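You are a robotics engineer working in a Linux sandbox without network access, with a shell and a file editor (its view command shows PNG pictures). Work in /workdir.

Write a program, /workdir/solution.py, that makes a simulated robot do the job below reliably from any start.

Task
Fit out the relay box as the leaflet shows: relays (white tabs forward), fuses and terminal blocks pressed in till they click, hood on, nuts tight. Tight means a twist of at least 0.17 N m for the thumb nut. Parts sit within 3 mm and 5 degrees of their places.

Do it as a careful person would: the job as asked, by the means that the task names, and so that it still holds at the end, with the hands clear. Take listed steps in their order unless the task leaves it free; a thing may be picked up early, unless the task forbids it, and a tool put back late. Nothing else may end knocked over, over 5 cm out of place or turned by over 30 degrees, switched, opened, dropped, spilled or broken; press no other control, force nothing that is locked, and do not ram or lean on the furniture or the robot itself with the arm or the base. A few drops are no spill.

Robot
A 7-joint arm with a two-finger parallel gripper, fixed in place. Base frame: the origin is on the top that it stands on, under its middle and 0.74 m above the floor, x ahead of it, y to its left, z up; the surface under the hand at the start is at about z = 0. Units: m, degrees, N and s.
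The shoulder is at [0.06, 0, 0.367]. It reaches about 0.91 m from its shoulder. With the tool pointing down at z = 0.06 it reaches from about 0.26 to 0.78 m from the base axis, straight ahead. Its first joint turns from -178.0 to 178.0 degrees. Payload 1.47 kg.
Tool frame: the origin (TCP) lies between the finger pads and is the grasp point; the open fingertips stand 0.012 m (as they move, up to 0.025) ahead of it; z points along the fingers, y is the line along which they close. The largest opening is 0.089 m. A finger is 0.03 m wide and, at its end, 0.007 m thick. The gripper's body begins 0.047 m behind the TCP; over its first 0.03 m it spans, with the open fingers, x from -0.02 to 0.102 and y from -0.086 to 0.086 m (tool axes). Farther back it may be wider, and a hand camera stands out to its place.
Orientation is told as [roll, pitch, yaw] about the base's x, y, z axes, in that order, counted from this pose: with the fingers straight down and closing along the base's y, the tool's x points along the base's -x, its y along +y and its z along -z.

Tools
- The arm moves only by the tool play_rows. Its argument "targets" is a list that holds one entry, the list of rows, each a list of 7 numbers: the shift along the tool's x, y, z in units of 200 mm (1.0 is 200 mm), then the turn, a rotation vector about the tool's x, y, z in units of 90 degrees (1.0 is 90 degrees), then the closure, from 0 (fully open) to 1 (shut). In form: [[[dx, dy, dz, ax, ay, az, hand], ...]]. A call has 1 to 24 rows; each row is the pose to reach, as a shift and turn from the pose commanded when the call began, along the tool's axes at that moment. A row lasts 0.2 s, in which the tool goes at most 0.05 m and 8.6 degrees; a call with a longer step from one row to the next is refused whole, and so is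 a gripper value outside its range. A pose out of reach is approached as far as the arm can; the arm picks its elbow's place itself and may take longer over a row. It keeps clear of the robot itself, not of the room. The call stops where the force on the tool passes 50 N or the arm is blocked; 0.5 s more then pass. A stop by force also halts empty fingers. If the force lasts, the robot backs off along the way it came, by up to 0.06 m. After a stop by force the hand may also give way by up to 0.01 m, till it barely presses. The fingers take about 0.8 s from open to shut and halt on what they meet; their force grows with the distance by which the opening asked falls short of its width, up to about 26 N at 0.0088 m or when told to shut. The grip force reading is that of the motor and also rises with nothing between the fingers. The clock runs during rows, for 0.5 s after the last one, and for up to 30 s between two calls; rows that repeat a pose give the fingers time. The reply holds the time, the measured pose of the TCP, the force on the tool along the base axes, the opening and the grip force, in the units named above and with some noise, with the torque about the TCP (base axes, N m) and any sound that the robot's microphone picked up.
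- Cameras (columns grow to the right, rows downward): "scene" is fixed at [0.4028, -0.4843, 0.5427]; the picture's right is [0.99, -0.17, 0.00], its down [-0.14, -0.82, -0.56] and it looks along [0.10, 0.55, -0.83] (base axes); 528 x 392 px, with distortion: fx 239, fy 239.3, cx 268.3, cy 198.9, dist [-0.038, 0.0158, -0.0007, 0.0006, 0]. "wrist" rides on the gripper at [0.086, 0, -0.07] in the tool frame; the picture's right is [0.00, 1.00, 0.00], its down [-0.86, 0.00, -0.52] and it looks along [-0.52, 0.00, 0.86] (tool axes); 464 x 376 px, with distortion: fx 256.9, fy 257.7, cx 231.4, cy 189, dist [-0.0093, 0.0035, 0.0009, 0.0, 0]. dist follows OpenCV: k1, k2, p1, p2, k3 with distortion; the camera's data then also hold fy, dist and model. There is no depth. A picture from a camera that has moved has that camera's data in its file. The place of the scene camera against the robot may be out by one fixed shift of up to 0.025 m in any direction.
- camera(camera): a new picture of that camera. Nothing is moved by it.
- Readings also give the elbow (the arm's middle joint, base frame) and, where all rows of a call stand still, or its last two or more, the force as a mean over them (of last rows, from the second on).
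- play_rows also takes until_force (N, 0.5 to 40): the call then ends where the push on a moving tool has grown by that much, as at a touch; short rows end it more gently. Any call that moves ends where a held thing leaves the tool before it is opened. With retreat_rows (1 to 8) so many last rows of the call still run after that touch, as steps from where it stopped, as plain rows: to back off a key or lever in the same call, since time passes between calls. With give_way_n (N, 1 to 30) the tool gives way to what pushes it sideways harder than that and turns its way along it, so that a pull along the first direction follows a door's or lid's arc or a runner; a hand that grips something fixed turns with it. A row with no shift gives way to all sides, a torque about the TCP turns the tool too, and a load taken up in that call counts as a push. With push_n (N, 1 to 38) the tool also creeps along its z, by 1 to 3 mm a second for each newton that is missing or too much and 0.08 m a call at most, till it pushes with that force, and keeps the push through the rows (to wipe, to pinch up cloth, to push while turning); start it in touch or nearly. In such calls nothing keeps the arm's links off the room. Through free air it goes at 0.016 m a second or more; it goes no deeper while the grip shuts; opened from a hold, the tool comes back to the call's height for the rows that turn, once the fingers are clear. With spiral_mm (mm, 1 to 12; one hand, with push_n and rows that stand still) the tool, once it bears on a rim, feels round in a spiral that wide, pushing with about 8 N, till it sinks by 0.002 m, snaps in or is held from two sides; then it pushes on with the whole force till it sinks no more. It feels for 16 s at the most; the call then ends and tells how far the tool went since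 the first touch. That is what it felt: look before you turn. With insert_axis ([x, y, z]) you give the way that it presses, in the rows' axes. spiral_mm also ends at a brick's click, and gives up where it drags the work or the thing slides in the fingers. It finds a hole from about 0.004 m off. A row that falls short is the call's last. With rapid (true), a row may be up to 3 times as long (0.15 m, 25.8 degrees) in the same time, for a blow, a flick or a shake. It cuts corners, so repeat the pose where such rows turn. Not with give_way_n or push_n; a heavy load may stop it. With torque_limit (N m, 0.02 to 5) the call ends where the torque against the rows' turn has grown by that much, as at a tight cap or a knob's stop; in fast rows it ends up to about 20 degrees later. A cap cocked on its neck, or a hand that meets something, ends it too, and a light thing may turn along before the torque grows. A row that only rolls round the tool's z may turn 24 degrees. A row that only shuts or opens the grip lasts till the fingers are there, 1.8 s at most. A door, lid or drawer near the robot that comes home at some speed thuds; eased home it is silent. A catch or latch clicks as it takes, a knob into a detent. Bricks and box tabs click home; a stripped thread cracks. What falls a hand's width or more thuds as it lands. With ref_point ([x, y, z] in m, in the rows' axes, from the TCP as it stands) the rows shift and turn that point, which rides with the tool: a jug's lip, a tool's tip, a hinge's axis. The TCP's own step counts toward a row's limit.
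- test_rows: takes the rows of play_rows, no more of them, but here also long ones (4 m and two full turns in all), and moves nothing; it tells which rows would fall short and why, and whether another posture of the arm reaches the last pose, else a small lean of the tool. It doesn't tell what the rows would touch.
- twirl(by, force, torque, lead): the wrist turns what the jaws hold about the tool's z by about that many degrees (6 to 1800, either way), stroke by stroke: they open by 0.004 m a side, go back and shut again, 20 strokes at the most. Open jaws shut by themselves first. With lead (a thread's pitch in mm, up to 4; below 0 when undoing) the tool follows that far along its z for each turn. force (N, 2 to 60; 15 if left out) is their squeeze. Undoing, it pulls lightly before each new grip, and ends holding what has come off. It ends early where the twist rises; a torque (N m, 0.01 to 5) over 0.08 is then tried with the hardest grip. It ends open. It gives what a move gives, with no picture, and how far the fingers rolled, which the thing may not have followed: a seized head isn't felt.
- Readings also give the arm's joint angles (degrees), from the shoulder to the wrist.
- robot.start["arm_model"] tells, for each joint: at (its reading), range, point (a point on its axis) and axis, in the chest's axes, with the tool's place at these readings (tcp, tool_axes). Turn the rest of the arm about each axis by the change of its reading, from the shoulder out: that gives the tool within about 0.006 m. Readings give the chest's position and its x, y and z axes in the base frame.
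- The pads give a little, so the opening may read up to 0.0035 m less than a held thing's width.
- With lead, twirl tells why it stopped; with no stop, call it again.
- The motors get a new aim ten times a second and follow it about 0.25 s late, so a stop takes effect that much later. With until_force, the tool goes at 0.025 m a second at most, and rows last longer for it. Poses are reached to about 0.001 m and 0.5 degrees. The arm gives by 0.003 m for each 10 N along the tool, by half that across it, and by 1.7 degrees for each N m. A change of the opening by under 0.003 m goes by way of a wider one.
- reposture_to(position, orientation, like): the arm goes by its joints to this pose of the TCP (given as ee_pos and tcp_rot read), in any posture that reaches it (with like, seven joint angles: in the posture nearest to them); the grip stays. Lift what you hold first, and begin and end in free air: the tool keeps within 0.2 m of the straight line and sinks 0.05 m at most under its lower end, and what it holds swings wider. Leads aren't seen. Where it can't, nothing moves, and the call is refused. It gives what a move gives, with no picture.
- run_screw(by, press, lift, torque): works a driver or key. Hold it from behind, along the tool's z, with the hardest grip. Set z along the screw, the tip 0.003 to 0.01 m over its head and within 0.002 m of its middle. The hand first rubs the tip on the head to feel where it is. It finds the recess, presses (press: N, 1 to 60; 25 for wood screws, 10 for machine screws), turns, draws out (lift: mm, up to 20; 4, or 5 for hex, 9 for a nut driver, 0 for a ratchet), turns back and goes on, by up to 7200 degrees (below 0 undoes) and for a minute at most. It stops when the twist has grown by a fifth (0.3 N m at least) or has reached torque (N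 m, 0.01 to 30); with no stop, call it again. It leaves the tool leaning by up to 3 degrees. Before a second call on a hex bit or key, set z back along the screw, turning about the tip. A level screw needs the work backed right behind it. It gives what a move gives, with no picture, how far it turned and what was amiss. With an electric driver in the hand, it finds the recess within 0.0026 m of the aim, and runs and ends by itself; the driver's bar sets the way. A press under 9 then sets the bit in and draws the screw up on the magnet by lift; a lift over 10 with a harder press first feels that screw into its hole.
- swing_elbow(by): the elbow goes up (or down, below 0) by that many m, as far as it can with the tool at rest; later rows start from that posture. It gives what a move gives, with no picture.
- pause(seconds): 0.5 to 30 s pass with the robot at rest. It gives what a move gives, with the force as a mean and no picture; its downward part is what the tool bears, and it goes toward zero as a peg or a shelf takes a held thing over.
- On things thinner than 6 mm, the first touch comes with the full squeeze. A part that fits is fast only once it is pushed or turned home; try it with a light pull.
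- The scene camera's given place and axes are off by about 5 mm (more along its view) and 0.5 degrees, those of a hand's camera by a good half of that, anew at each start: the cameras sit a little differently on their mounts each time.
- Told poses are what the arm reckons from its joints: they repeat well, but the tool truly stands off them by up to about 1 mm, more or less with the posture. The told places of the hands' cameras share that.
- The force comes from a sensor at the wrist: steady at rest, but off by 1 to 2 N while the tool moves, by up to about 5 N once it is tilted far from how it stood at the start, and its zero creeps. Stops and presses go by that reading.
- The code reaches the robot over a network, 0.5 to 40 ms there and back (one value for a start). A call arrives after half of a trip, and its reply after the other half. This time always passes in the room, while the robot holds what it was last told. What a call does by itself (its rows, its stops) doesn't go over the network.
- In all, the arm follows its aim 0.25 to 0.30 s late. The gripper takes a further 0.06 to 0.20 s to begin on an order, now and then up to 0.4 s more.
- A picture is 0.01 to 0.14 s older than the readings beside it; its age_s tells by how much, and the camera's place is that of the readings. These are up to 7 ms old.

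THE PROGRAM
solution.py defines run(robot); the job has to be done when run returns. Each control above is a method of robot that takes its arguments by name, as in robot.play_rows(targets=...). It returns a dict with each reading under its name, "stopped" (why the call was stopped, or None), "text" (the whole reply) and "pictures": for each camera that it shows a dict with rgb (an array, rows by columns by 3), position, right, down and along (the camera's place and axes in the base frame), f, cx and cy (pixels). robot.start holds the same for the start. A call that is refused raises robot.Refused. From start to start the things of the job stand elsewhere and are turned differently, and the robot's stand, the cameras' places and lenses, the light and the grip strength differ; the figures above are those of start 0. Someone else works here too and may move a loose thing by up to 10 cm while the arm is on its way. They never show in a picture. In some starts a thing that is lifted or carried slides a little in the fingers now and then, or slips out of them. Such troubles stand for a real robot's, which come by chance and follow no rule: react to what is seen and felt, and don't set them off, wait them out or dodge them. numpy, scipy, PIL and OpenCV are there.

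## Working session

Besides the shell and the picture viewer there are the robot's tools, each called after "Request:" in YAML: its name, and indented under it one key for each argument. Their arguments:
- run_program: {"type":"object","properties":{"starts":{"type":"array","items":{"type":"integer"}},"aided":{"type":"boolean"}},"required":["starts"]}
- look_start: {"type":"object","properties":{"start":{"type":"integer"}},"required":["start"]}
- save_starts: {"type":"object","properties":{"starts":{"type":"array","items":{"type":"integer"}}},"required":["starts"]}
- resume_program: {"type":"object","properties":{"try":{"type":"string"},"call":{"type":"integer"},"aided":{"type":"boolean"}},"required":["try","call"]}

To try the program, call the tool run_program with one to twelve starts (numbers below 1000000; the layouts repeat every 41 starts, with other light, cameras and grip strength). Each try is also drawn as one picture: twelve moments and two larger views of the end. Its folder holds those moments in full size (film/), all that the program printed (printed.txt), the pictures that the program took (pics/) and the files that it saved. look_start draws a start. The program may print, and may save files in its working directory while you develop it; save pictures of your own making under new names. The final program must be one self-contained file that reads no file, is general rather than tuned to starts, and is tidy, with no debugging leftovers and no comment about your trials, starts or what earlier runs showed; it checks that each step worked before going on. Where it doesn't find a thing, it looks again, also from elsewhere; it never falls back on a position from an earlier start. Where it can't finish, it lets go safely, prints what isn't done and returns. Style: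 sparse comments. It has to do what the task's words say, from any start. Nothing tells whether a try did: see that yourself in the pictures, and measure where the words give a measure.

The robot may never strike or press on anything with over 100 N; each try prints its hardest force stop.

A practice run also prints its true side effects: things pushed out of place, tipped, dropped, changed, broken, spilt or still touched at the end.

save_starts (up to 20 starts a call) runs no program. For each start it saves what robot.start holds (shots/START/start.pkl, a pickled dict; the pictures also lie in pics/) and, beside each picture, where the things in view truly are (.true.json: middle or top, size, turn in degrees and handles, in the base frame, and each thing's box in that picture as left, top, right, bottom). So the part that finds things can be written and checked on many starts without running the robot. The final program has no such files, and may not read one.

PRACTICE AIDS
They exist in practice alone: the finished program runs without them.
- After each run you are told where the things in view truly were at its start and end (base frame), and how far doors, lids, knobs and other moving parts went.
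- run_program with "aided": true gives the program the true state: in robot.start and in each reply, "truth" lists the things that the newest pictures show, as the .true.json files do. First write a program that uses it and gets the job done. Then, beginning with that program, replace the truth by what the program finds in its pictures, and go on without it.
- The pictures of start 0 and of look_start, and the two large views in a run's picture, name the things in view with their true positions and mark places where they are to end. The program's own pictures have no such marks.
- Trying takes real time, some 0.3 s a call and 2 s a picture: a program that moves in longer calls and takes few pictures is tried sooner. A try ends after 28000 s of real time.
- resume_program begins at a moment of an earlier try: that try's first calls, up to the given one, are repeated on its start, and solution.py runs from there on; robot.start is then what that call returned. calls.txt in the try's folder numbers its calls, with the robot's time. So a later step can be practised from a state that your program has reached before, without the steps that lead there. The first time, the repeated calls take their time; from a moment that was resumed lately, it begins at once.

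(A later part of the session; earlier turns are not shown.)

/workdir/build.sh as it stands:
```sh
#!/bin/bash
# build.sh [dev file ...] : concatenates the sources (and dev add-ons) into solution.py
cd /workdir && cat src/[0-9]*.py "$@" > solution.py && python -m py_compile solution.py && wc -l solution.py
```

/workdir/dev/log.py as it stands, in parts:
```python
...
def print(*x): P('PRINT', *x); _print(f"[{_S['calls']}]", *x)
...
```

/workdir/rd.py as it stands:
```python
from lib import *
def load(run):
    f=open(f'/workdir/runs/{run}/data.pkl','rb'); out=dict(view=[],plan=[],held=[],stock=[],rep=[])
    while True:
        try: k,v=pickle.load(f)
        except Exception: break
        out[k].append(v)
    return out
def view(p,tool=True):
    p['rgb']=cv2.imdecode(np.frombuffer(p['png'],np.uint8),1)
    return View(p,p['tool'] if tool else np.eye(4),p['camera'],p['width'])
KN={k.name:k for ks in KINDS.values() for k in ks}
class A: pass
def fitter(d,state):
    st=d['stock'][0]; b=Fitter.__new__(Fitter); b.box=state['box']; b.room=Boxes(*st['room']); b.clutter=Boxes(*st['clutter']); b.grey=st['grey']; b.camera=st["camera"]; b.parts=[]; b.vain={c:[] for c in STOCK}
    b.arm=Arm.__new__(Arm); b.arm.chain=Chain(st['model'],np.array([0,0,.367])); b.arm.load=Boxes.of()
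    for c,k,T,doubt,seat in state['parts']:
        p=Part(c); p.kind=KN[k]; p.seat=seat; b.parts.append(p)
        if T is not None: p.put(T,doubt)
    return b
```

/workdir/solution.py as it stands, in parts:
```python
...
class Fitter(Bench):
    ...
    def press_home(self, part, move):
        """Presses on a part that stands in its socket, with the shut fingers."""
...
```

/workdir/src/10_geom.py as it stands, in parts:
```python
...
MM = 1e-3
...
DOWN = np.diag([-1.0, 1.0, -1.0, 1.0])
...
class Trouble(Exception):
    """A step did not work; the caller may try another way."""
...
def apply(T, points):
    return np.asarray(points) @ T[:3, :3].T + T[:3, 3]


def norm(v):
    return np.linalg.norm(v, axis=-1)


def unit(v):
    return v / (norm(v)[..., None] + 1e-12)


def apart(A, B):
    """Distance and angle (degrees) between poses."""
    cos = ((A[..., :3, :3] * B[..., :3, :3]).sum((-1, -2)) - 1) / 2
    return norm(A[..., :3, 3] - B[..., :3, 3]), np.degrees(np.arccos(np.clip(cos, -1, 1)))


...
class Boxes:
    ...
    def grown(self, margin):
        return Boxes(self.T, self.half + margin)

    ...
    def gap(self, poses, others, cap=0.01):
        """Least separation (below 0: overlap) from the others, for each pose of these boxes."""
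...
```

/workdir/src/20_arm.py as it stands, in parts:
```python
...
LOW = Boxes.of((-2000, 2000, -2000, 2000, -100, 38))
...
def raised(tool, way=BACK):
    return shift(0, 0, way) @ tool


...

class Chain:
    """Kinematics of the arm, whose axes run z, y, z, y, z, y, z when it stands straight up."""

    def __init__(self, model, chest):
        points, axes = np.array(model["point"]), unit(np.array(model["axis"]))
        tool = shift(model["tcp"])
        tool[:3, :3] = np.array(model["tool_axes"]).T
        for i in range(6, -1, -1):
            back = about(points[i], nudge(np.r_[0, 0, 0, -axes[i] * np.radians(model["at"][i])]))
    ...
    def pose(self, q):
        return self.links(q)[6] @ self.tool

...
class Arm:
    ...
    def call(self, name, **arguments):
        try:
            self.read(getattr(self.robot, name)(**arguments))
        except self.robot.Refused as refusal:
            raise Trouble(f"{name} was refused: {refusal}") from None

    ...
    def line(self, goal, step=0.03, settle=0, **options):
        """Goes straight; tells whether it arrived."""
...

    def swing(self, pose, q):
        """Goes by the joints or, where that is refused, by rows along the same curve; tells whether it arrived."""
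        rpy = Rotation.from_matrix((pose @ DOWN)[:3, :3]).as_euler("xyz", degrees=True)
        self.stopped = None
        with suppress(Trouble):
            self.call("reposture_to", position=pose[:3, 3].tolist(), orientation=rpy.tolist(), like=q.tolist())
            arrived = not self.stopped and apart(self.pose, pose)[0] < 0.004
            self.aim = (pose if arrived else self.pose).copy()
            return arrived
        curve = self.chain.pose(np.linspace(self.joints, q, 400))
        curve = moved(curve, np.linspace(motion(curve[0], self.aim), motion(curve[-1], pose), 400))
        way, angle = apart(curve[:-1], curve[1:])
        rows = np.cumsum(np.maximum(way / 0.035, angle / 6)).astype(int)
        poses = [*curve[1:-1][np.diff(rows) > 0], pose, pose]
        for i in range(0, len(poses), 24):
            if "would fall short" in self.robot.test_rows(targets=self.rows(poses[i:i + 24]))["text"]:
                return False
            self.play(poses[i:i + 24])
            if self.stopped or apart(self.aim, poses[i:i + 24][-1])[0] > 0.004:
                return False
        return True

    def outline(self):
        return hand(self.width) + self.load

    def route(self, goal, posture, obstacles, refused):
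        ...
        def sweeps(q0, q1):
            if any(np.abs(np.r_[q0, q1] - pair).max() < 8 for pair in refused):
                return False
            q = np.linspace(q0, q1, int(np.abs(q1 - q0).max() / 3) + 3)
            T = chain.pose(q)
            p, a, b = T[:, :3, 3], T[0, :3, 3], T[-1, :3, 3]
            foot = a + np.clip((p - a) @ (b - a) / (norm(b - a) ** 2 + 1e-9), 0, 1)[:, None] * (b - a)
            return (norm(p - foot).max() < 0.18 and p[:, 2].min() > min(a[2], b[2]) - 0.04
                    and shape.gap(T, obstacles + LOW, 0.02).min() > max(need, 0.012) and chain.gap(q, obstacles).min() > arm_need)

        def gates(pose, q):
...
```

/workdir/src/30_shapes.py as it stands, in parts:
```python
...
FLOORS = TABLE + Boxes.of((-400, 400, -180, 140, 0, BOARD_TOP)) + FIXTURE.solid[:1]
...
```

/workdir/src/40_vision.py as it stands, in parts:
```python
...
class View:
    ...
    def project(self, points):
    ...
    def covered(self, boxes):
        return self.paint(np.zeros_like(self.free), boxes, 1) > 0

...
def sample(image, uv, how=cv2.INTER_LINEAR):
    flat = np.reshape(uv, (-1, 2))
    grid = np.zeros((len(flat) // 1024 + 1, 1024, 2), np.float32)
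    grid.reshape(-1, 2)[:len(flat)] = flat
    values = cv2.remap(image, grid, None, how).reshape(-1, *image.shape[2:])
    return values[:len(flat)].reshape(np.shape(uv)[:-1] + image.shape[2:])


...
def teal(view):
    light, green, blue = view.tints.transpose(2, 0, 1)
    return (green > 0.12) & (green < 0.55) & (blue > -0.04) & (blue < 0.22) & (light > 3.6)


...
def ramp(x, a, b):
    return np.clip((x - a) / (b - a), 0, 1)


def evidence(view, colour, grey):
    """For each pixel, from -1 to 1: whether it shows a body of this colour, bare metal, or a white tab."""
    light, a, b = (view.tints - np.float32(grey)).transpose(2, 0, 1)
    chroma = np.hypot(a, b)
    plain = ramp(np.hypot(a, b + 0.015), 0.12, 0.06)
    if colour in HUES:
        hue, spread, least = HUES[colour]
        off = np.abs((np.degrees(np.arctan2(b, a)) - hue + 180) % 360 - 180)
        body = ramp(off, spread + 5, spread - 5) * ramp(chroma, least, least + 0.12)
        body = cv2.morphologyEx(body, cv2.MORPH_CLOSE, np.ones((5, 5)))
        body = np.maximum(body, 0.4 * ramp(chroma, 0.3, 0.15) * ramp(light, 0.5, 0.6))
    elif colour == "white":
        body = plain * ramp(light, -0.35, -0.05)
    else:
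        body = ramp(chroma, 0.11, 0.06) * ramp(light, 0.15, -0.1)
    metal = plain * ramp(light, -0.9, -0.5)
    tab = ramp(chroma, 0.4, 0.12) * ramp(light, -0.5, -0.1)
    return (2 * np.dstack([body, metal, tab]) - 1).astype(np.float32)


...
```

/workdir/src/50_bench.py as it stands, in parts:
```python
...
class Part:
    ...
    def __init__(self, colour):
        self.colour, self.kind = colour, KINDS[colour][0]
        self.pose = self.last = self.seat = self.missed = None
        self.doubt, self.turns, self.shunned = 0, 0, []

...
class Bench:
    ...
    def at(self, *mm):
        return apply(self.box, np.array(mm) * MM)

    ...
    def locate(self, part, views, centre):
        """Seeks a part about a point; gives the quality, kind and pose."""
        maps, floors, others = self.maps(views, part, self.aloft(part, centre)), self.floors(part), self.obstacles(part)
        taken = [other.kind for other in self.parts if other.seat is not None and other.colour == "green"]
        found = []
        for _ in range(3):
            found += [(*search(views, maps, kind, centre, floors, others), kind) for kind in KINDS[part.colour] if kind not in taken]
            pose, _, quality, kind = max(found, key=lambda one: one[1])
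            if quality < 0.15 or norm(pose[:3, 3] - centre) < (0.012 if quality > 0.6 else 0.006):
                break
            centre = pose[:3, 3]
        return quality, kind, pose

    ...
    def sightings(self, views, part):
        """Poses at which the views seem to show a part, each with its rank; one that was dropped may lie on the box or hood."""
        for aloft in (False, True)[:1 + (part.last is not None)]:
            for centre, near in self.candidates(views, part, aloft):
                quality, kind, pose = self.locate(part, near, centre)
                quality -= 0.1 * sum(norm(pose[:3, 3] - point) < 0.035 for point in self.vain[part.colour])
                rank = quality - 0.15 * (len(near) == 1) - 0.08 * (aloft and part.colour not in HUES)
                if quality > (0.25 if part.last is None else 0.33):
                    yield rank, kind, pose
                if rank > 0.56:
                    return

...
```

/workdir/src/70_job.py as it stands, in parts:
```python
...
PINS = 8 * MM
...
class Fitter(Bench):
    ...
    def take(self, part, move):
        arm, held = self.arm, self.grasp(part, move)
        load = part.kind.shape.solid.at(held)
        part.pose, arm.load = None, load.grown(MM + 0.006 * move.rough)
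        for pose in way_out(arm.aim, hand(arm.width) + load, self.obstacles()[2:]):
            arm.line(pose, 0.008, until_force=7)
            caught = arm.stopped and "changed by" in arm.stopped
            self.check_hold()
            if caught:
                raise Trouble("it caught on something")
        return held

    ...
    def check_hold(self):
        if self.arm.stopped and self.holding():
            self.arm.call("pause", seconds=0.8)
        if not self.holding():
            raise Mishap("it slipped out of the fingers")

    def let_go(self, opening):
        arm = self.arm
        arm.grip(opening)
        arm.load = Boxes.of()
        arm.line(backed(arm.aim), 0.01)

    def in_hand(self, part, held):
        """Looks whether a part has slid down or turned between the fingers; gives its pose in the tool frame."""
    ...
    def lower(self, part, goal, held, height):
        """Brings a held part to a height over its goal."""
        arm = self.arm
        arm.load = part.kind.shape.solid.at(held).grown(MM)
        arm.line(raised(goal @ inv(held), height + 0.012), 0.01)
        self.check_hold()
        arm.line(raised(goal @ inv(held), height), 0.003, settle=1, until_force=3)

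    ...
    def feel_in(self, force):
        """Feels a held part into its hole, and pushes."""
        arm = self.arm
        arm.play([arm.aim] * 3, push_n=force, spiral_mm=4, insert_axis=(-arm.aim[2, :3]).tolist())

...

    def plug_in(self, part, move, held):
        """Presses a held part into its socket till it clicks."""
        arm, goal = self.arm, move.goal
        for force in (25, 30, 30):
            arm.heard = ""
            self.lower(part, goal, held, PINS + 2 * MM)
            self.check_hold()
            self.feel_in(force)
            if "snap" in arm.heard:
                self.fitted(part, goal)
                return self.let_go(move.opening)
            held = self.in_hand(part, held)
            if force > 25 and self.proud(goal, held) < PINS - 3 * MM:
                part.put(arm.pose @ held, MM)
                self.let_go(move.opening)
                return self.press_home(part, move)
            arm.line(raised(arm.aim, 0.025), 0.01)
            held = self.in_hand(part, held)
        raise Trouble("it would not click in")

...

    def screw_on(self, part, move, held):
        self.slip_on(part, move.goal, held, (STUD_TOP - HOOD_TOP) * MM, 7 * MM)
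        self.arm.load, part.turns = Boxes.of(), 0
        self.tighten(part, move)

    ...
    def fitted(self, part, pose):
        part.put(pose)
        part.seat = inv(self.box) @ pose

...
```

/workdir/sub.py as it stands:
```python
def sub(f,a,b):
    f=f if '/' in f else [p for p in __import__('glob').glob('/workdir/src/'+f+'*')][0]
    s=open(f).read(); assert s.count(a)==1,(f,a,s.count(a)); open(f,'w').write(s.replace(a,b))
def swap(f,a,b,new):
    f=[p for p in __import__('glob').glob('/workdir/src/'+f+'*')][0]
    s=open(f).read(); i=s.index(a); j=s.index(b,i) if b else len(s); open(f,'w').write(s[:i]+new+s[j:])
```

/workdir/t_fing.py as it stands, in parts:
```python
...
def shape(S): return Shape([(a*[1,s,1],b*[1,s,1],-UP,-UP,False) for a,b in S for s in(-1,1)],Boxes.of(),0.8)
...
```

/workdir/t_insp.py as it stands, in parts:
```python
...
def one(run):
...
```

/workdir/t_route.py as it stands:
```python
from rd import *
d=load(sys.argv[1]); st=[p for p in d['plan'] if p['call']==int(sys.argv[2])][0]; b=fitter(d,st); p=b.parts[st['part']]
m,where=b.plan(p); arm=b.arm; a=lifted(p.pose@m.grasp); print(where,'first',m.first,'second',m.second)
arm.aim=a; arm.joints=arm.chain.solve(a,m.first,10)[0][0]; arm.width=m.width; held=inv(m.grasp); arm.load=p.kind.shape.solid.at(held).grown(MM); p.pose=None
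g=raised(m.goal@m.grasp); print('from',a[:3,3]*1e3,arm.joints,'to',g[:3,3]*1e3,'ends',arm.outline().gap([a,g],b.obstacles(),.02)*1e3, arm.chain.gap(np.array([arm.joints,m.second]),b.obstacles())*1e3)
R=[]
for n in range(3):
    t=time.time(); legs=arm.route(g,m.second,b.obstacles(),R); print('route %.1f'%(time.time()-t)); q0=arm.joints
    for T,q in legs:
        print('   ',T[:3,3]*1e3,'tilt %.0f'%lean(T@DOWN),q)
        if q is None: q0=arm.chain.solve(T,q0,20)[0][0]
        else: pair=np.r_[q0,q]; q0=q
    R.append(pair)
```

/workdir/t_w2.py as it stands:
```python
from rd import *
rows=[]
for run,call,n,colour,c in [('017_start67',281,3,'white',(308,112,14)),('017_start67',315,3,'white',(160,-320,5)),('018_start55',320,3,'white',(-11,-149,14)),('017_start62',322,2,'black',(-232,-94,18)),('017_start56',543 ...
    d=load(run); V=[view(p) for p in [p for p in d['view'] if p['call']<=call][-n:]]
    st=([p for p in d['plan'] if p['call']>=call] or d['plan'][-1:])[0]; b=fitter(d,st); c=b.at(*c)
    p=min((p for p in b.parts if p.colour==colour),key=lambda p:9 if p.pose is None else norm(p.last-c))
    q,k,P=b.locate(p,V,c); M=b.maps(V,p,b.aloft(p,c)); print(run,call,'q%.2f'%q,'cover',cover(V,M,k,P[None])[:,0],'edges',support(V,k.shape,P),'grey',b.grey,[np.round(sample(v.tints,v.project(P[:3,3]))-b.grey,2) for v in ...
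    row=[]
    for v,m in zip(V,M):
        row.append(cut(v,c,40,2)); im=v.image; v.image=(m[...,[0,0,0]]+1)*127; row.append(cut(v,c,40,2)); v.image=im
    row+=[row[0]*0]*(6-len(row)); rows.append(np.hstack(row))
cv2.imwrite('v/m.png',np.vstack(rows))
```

View /workdir/v/m.png

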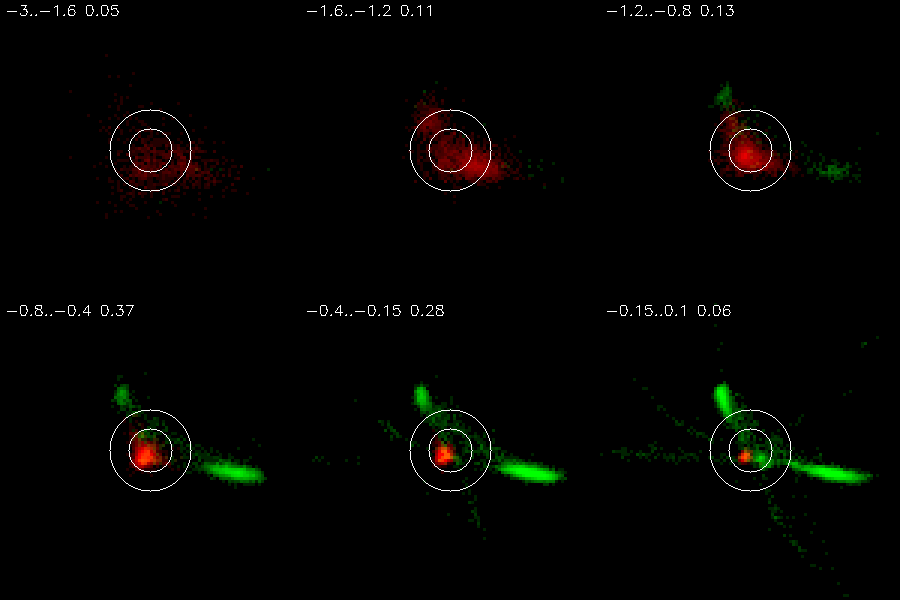

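```bash
cd /workdir && export OMP_NUM_THREADS=1 OPENBLAS_NUM_THREADS=1 && python - <<'E'
from sub import *
sub('40','''    plain = ramp(np.hypot(a, b + 0.015), 0.12, 0.06)
''','''    plain = np.maximum(ramp(np.hypot(a, b + 0.015), 0.12, 0.06), ramp(view.image.min(-1), 235, 248))
''')
sub('40','''body = ramp(chroma, 0.11, 0.06) * ramp(light, 0.15, -0.1)''','''body = ramp(chroma - 0.08 * ramp(light, -1, -1.5), 0.12, 0.07) * ramp(light, 0.15, -0.1)''')
sub('50','''        self.doubt, self.turns, self.shunned = 0, 0, []''','''        self.doubt, self.turns, self.lifted, self.shunned, self.misfits = 0, 0, False, [], []''')
sub('50','''        for aloft in (False, True)[:1 + (part.last is not None)]:''','''        for aloft in (False, True)[:1 + part.lifted]:''')
sub('50','''one that was dropped may lie on the box or hood.''','''once lifted, it may lie on the box or hood.''')
sub('70','''        part.pose, arm.load = None, load.grown(MM + 0.006 * move.rough)''','''        part.pose, part.lifted, arm.load = None, True, load.grown(MM + 0.006 * move.rough)''')
sub('50','''max(found, key=lambda one: one[1])''','''max(found, key=lambda one: one[1] - 0.4 * part.misfits.count(one[3]))''')
swap('70','    def plug_in(','    def screw_on(','''    def plug_in(self, part, move, held):
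        """Presses a held part into its socket till it clicks."""
        arm = self.arm
        for force in (25, 30, 35):
            arm.heard = ""
            self.lower(part, move.goal, held, PINS + 2 * MM)
            self.check_hold()
            self.feel_in(force)
            if "snap" in arm.heard:
                self.fitted(part, move.goal)
                return self.let_go(move.opening)
            arm.line(raised(arm.aim, 0.025), 0.005, until_force=15)
            held = self.in_hand(part, held)
        part.misfits.append(part.kind)
        raise Trouble("it would not click in")

''')
E
python t_w2.py;  time timeout 570 python t_insp.py | grep -v -E "start75|start44"
```

```text
017_start67 281 q0.71 cover [1362.31 1833.64 1982.83] edges [0.72] grey [4.97 0.08 0.06] [array([ 0.6 , -0.08, -0.06]), array([ 0.6 , -0.08, -0.06]), array([ 0.6 , -0.08, -0.06])]
017_start67 315 q0.73 cover [1639.68 1925.4  2186.1 ] edges [0.66] grey [4.97 0.08 0.06] [array([ 0.6 , -0.08, -0.06]), array([ 0.56, -0.03, -0.05]), array([ 0.6 , -0.08, -0.06])]
018_start55 320 q0.46 cover [ 323.25  366.15 2208.02] edges [0.64] grey [4.87 0.03 0.03] [array([ 0.51, -0.03, -0.04]), array([ 0.67, -0.02, -0.01]), array([ 0.6 , -0.03, -0.04])]
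017_start62 322 q0.66 cover [237.75 380.21 462.85] edges [0.83] grey [4.77 0.   0.04] [array([-0.49, -0.01,  0.03]), array([-4.77, -0.  , -0.04])]
017_start56 543 q0.00 cover [-194.96  261.03  983.69] edges [0.77] grey [4.82 0.04 0.06] [array([-0.89,  0.11,  0.03]), array([-0.37, -0.03,  0.03])]
017_start67 505 q0.00 cover [   0.      0.   1501.85] edges [0.83] grey [4.97 0.08 0.06] [array([0.09, 0.  , 0.03]), array([-0.25, -0.01,  0.01]), array([-0.43, -0.01,  0.02])]
171 63.0 73.06428099332769
017_start41 22 white old 0.57 new 0.48 n2 [284.  87.  14.] d3 e8 lean 90
017_start51 437 black old 0.52 new 0.65 n2 [-205.  -98.   18.] d16 e1 lean 0
017_start52 643 black old 0.51 new 0.52 n2 [-107.   15.   92.] d0 e151 lean 3
017_start52 645 black old 0.47 new 0.52 n3 [-108.   15.   92.] d0 e151 lean 3
017_start56 325 white old -0.10 new 0.12 n2 [ 267. -358.    5.] d12 e174 lean 90
017_start56 543 black old 0.28 new 0.00 n2 [-337.   47.   18.] d0 e1 lean 0
017_start56 604 black old 0.24 new 0.00 n2 [-335.   47.   18.] d1 e1 lean 0
017_start62 322 black old 0.40 new 0.67 n2 [-232.  -94.   18.] d0 e1 lean 0
017_start67 67 black old 0.24 new 0.00 n2 [  22. -162.   19.] d2 e154 lean 76
017_start67 279 white old 0.42 new 0.78 n2 [308. 112.  13.] d0 e1 lean 87
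017_start67 281 white old 0.40 new 0.71 n3 [308. 112.  14.] d0 e1 lean 87
017_start67 288 white old 0.42 new 0.78 n2 [308. 112.  13.] d0 e1 lean 87
017_start67 290 white old 0.40 new 0.73 n3 [308. 112.  13.] d0 e1 lean 87
017_start67 313 white old 0.45 new 0.74 n2 [ 160. -320.    5.] d0 e454 lean 87
017_start67 315 white old 0.42 new 0.73 n3 [ 160. -320.    5.] d0 e454 lean 87
017_start67 319 white old 0.50 new 0.82 n2 [ 160. -320.    5.] d0 e454 lean 87
017_start67 321 white old 0.44 new 0.77 n3 [ 160. -320.    5.] d0 e454 lean 87
017_start67 499 black old 0.04 new 0.00 n2 [-49.  12.  86.] d6 e157 lean 90
017_start67 503 black old 0.41 new 0.00 n2 [-88.  16.  84.] d0 e131 lean 0
017_start67 505 black old 0.41 new 0.00 n3 [-88.  16.  84.] d0 e130 lean 0
017_start67 509 black old 0.40 new 0.00 n2 [-88.  16.  84.] d0 e130 lean 0
017_start67 511 black old 0.41 new 0.00 n3 [-88.  16.  84.] d0 e130 lean 0
018_start53 302 white old 0.53 new 0.59 n2 [ -47. -129.   13.] d0 e2 lean 87
018_start53 367 black old 0.46 new 0.65 n2 [  68. -150.   17.] d0 e0 lean 0
018_start54 341 black old 0.13 new 0.20 n2 [-186.  -56.   13.] d0 e9 lean 180
018_start55 166 black old 0.10 new 0.48 n2 [-216. -126.   17.] d0 e1 lean 0
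018_start55 318 white old 0.31 new 0.34 n2 [ -11. -149.   13.] d0 e2 lean 87
018_start55 320 white old 0.38 new 0.46 n3 [ -11. -149.   14.] d0 e2 lean 87
018_start55 324 white old 0.50 new 0.43 n2 [  2. -63.  32.] d0 e92 lean 87
018_start55 326 white old 0.48 new 0.38 n3 [  5. -35.  33.] d0 e115 lean 90
018_start55 330 white old 0.53 new 0.30 n2 [ 95. -27.  33.] d3 e161 lean 90
018_start55 342 white old 0.54 new 0.30 n2 [ 92. -18.  37.] d8 e167 lean 63
018_start55 353 white old 0.51 new 0.25 n2 [ 91. -20.  32.] d5 e165 lean 87
018_start55 355 white old 0.53 new 0.28 n3 [ 95. -25.  33.] d2 e163 lean 90
018_start55 371 white old 0.54 new 0.36 n2 [ 95. -30.  33.] d0 e158 lean 90
018_start55 388 white old 0.56 new 0.40 n2 [ 97. -28.  32.] d1 e162 lean 90
018_start55 398 white old 0.53 new 0.28 n2 [ 93. -21.  32.] d10 e164 lean 87
018_start55 408 white old 0.51 new 0.25 n2 [ 89. -18.  36.] d6 e166 lean 63
018_start55 410 white old 0.52 new 0.23 n3 [ 92. -22.  33.] d4 e163 lean 90
018_start55 422 white old 0.53 new 0.28 n2 [ 87. -25.  33.] d0 e162 lean 87
018_start79 193 white old 0.35 new 0.31 n2 [   8. -222.    6.] d0 e2 lean 90
018_start79 216 white old 0.29 new 0.00 n2 [  -1. -228.   11.] d8 e13 lean 180
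real	1m30.955s
user	2m20.897s
sys	0m17.983s
```

```bash
cd /workdir && export OMP_NUM_THREADS=1 OPENBLAS_NUM_THREADS=1 && cat > t_expo.py <<'E'
from rd import *
for run in ['017_start56','018_start97','017_start67','018_start55','018_start79']:
    d=load(run); st=d['stock'][0]; board=FLOORS[1:2].at(st['box']); L=[]; M=[]
    for p in d['view']:
        v=view(p); m=teal(v)&v.covered(board)&(v.free>0); M.append(v.tints[...,0].mean())
        if m.sum()>3000: L.append(np.r_[np.median(v.tints[m],0)-st['grey'],p['call']])
    L=np.array(L); print(run,len(L),'light',np.quantile(L[:,0],[0,.1,.5,.9,1]),'a',np.quantile(L[:,1],[0,.1,.5,.9,1]),'b',np.quantile(L[:,2],[0,.1,.5,.9,1]),'mean',np.quantile(M,[0,.1,.5,.9,1]))
d=load('017_start56'); V=[view(p) for p in [p for p in d['view'] if p['call']<=543][-2:]]; st=d['stock'][0]
c=apply(st['box'],np.array([-337,54,22])*MM); print(sample(V[0].tints,V[0].project(c))-st['grey'])
cv2.imwrite('v/m.png',np.hstack([v.image[...,::-1] for v in V]))
E
python t_expo.py
```

```text
017_start56 119 light [-0.41 -0.13 -0.    0.08  0.14] a [0.19 0.21 0.22 0.23 0.25] b [0.05 0.06 0.06 0.06 0.07] mean [4.4  4.61 4.72 4.91 5.18]
018_start97 82 light [-0.32 -0.17 -0.02  0.09  0.19] a [0.19 0.21 0.22 0.23 0.26] b [0.05 0.06 0.06 0.06 0.07] mean [4.64 4.76 4.91 5.01 5.19]
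017_start67 101 light [-0.32 -0.19 -0.03  0.07  0.16] a [0.2  0.21 0.22 0.24 0.26] b [0.05 0.06 0.06 0.06 0.07] mean [4.69 4.76 4.9  5.1  5.24]
018_start55 88 light [-0.49 -0.22 -0.05  0.06  0.21] a [0.19 0.21 0.23 0.25 0.26] b [0.05 0.06 0.06 0.07 0.07] mean [4.32 4.62 4.73 4.91 5.13]
018_start79 102 light [-0.43 -0.19 -0.02  0.08  0.14] a [0.16 0.21 0.22 0.23 0.26] b [0.05 0.06 0.06 0.06 0.07] mean [4.51 4.71 4.84 5.06 5.2 ]
[ 0.07 -0.02  0.01][ WARN:0@3.870] global loadsave.cpp:1063 imwrite_ Unsupported depth image for selected encoder is fallbacked to CV_8U.
```

View /workdir/v/m.png

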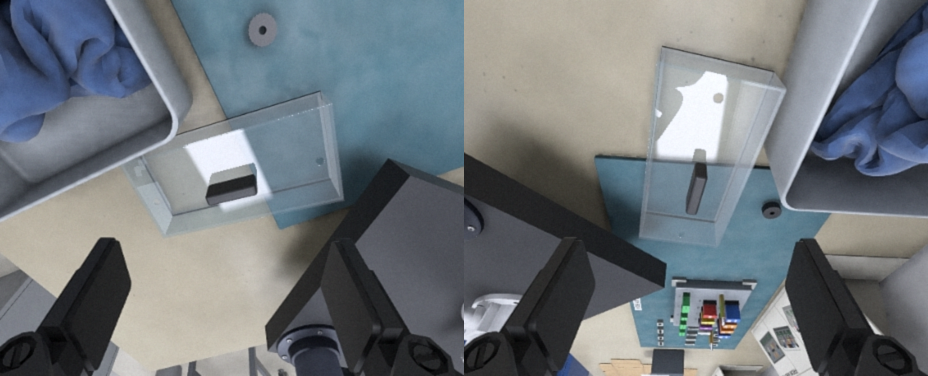

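```bash
cd /workdir && export OMP_NUM_THREADS=1 OPENBLAS_NUM_THREADS=1 && python - <<'E'
from sub import *
sub('40','ramp(light, 0.15, -0.1)','ramp(light, 0.3, -0.1)')
swap('20','    def swing(','    def outline(','''    def swing(self, pose, q):
        """Goes by the joints, in stages over which the tool keeps near a straight way; tells whether it arrived."""
        path = np.linspace(self.joints, q, 41)
        curve = np.concatenate([self.chain.pose(path[:-1]), pose[None]])

        def straight(T):
            up = T[:, 2, :3]
            tipped = norm(up - unit(np.linspace(up[0], up[-1], len(T)))).max() > np.radians(9)
            return not strays(T, 0.17, 0.04) and not (tipped and len(self.load.T))

        self.stopped, i = None, 0
        while i < 40:
            i = next((j for j in range(40, i, -1) if straight(curve[i:j + 1])), i + 1)
            rpy = Rotation.from_matrix((curve[i] @ DOWN)[:3, :3]).as_euler("xyz", degrees=True)
            try:
                self.call("reposture_to", position=curve[i, :3, 3].tolist(), orientation=rpy.tolist(), like=path[i].tolist())
            except Trouble:
                return False
            arrived = not self.stopped and apart(self.pose, curve[i])[0] < 0.004
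            self.aim = (curve[i] if arrived else self.pose).copy()
            if not arrived or i < 40 and np.abs(self.joints - path[i]).max() > 25:
                return False
        return True

''')
sub('20','''            p, a, b = T[:, :3, 3], T[0, :3, 3], T[-1, :3, 3]
            foot = a + np.clip((p - a) @ (b - a) / (norm(b - a) ** 2 + 1e-9), 0, 1)[:, None] * (b - a)
            return (norm(p - foot).max() < 0.18 and p[:, 2].min() > min(a[2], b[2]) - 0.04
                    and shape.gap(T, obstacles + LOW, 0.02).min() > max(need, 0.012) and chain.gap(q, obstacles).min() > arm_need)
''','''            return (not strays(T, 0.35, 0.04) and shape.gap(T, obstacles + LOW, 0.02).min() > max(need, 0.012)
                    and chain.gap(q, obstacles).min() > arm_need)
''')
sub('20','''class Chain:''','''def strays(poses, aside, under):
    """Whether poses go this far from the line between their ends, or this far under the lower end."""
    p, a, b = poses[:, :3, 3], poses[0, :3, 3], poses[-1, :3, 3]
    foot = a + np.clip((p - a) @ (b - a) / (norm(b - a) ** 2 + 1e-9), 0, 1)[:, None] * (b - a)
    return norm(p - foot).max() > aside or p[:, 2].min() < min(a[2], b[2]) - under


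class Chain:''')
E
python t_route.py 018_start78 376; grep -h "no clear way" runs/018_*/printed.txt; grep -c REFUSED runs/018_*/log.txt
```

```text
stand first [ 63.    32.86  -7.99 125.5  -51.55  42.71 -34.  ] second [ -70.2    47.81   -2.01  136.61 -112.65  -49.53   -6.  ]
from [395.73 283.29  68.19] [ 59.19  31.52  -5.64 126.16 -53.82  43.42 -34.  ] to [ 325.16 -127.07   76.82] ends [20. 20.] [100.38  49.79]
route 0.1
    [395.73 283.29 130.  ] tilt 37 None
    [ 325.16 -127.07  240.  ] tilt 50 [ -63.06   16.7    -6.2   141.29 -125.94  -62.74   22.  ]
    [ 325.16 -127.07   76.82] tilt 50 None
route 0.1
    [395.73 283.29 130.  ] tilt 37 None
    [ 433.37 -178.93  220.  ] tilt 50 [ -55.69   32.5    -1.49  116.98 -121.08  -62.35   34.  ]
    [ 325.16 -127.07   76.82] tilt 50 None
route 0.1
    [487.3  423.5  293.41] tilt 42 None
    [ 388.28 -157.32  150.  ] tilt 50 [ -54.94   38.28   -8.    128.08 -113.7   -59.43   14.  ]
    [ 325.16 -127.07   76.82] tilt 50 None
[64] blue relay: no clear way
[385] purple fuse: no clear way
[424] purple fuse: no clear way
runs/018_start53/log.txt:4
runs/018_start54/log.txt:3
runs/018_start55/log.txt:2
runs/018_start57/log.txt:4
runs/018_start69/log.txt:5
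runs/018_start72/log.txt:4
runs/018_start73/log.txt:4
runs/018_start74/log.txt:3
runs/018_start75/log.txt:5
runs/018_start78/log.txt:6
runs/018_start79/log.txt:5
runs/018_start97/log.txt:3
```

```bash
cd /workdir && grep -n "suppress\|re\.\|namedtuple" src/*.py | head; ./build.sh dev/log.py && python -m pyflakes solution.py 2>/dev/null | head
```

```text
src/10_geom.py:6:from collections import namedtuple
src/10_geom.py:7:from contextlib import suppress
src/40_vision.py:14:        self.focal = np.array([picture["f"], picture.get("fy", picture["f"])])
src/40_vision.py:16:        self.dist = np.array(picture.get("dist", np.zeros(5)), float)
src/40_vision.py:59:        """The shape's points in view: index of pose and of point, place in space and in the picture."""
src/40_vision.py:189:        row, column = np.unravel_index(score.argmax(), score.shape)
src/40_vision.py:190:        if score.max() > best[0]:
src/40_vision.py:191:            best = score.max(), frame @ shift((column - middle) * step, (row - middle) * step, 0) @ turn("z", yaw)
src/40_vision.py:245:    if score.max() < 1.5:
src/40_vision.py:247:    return LEAFLET.at(box @ shift(shifts[score.argmax()] * MM, 0, 0) @ EASEL)
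1836 solution.py
```

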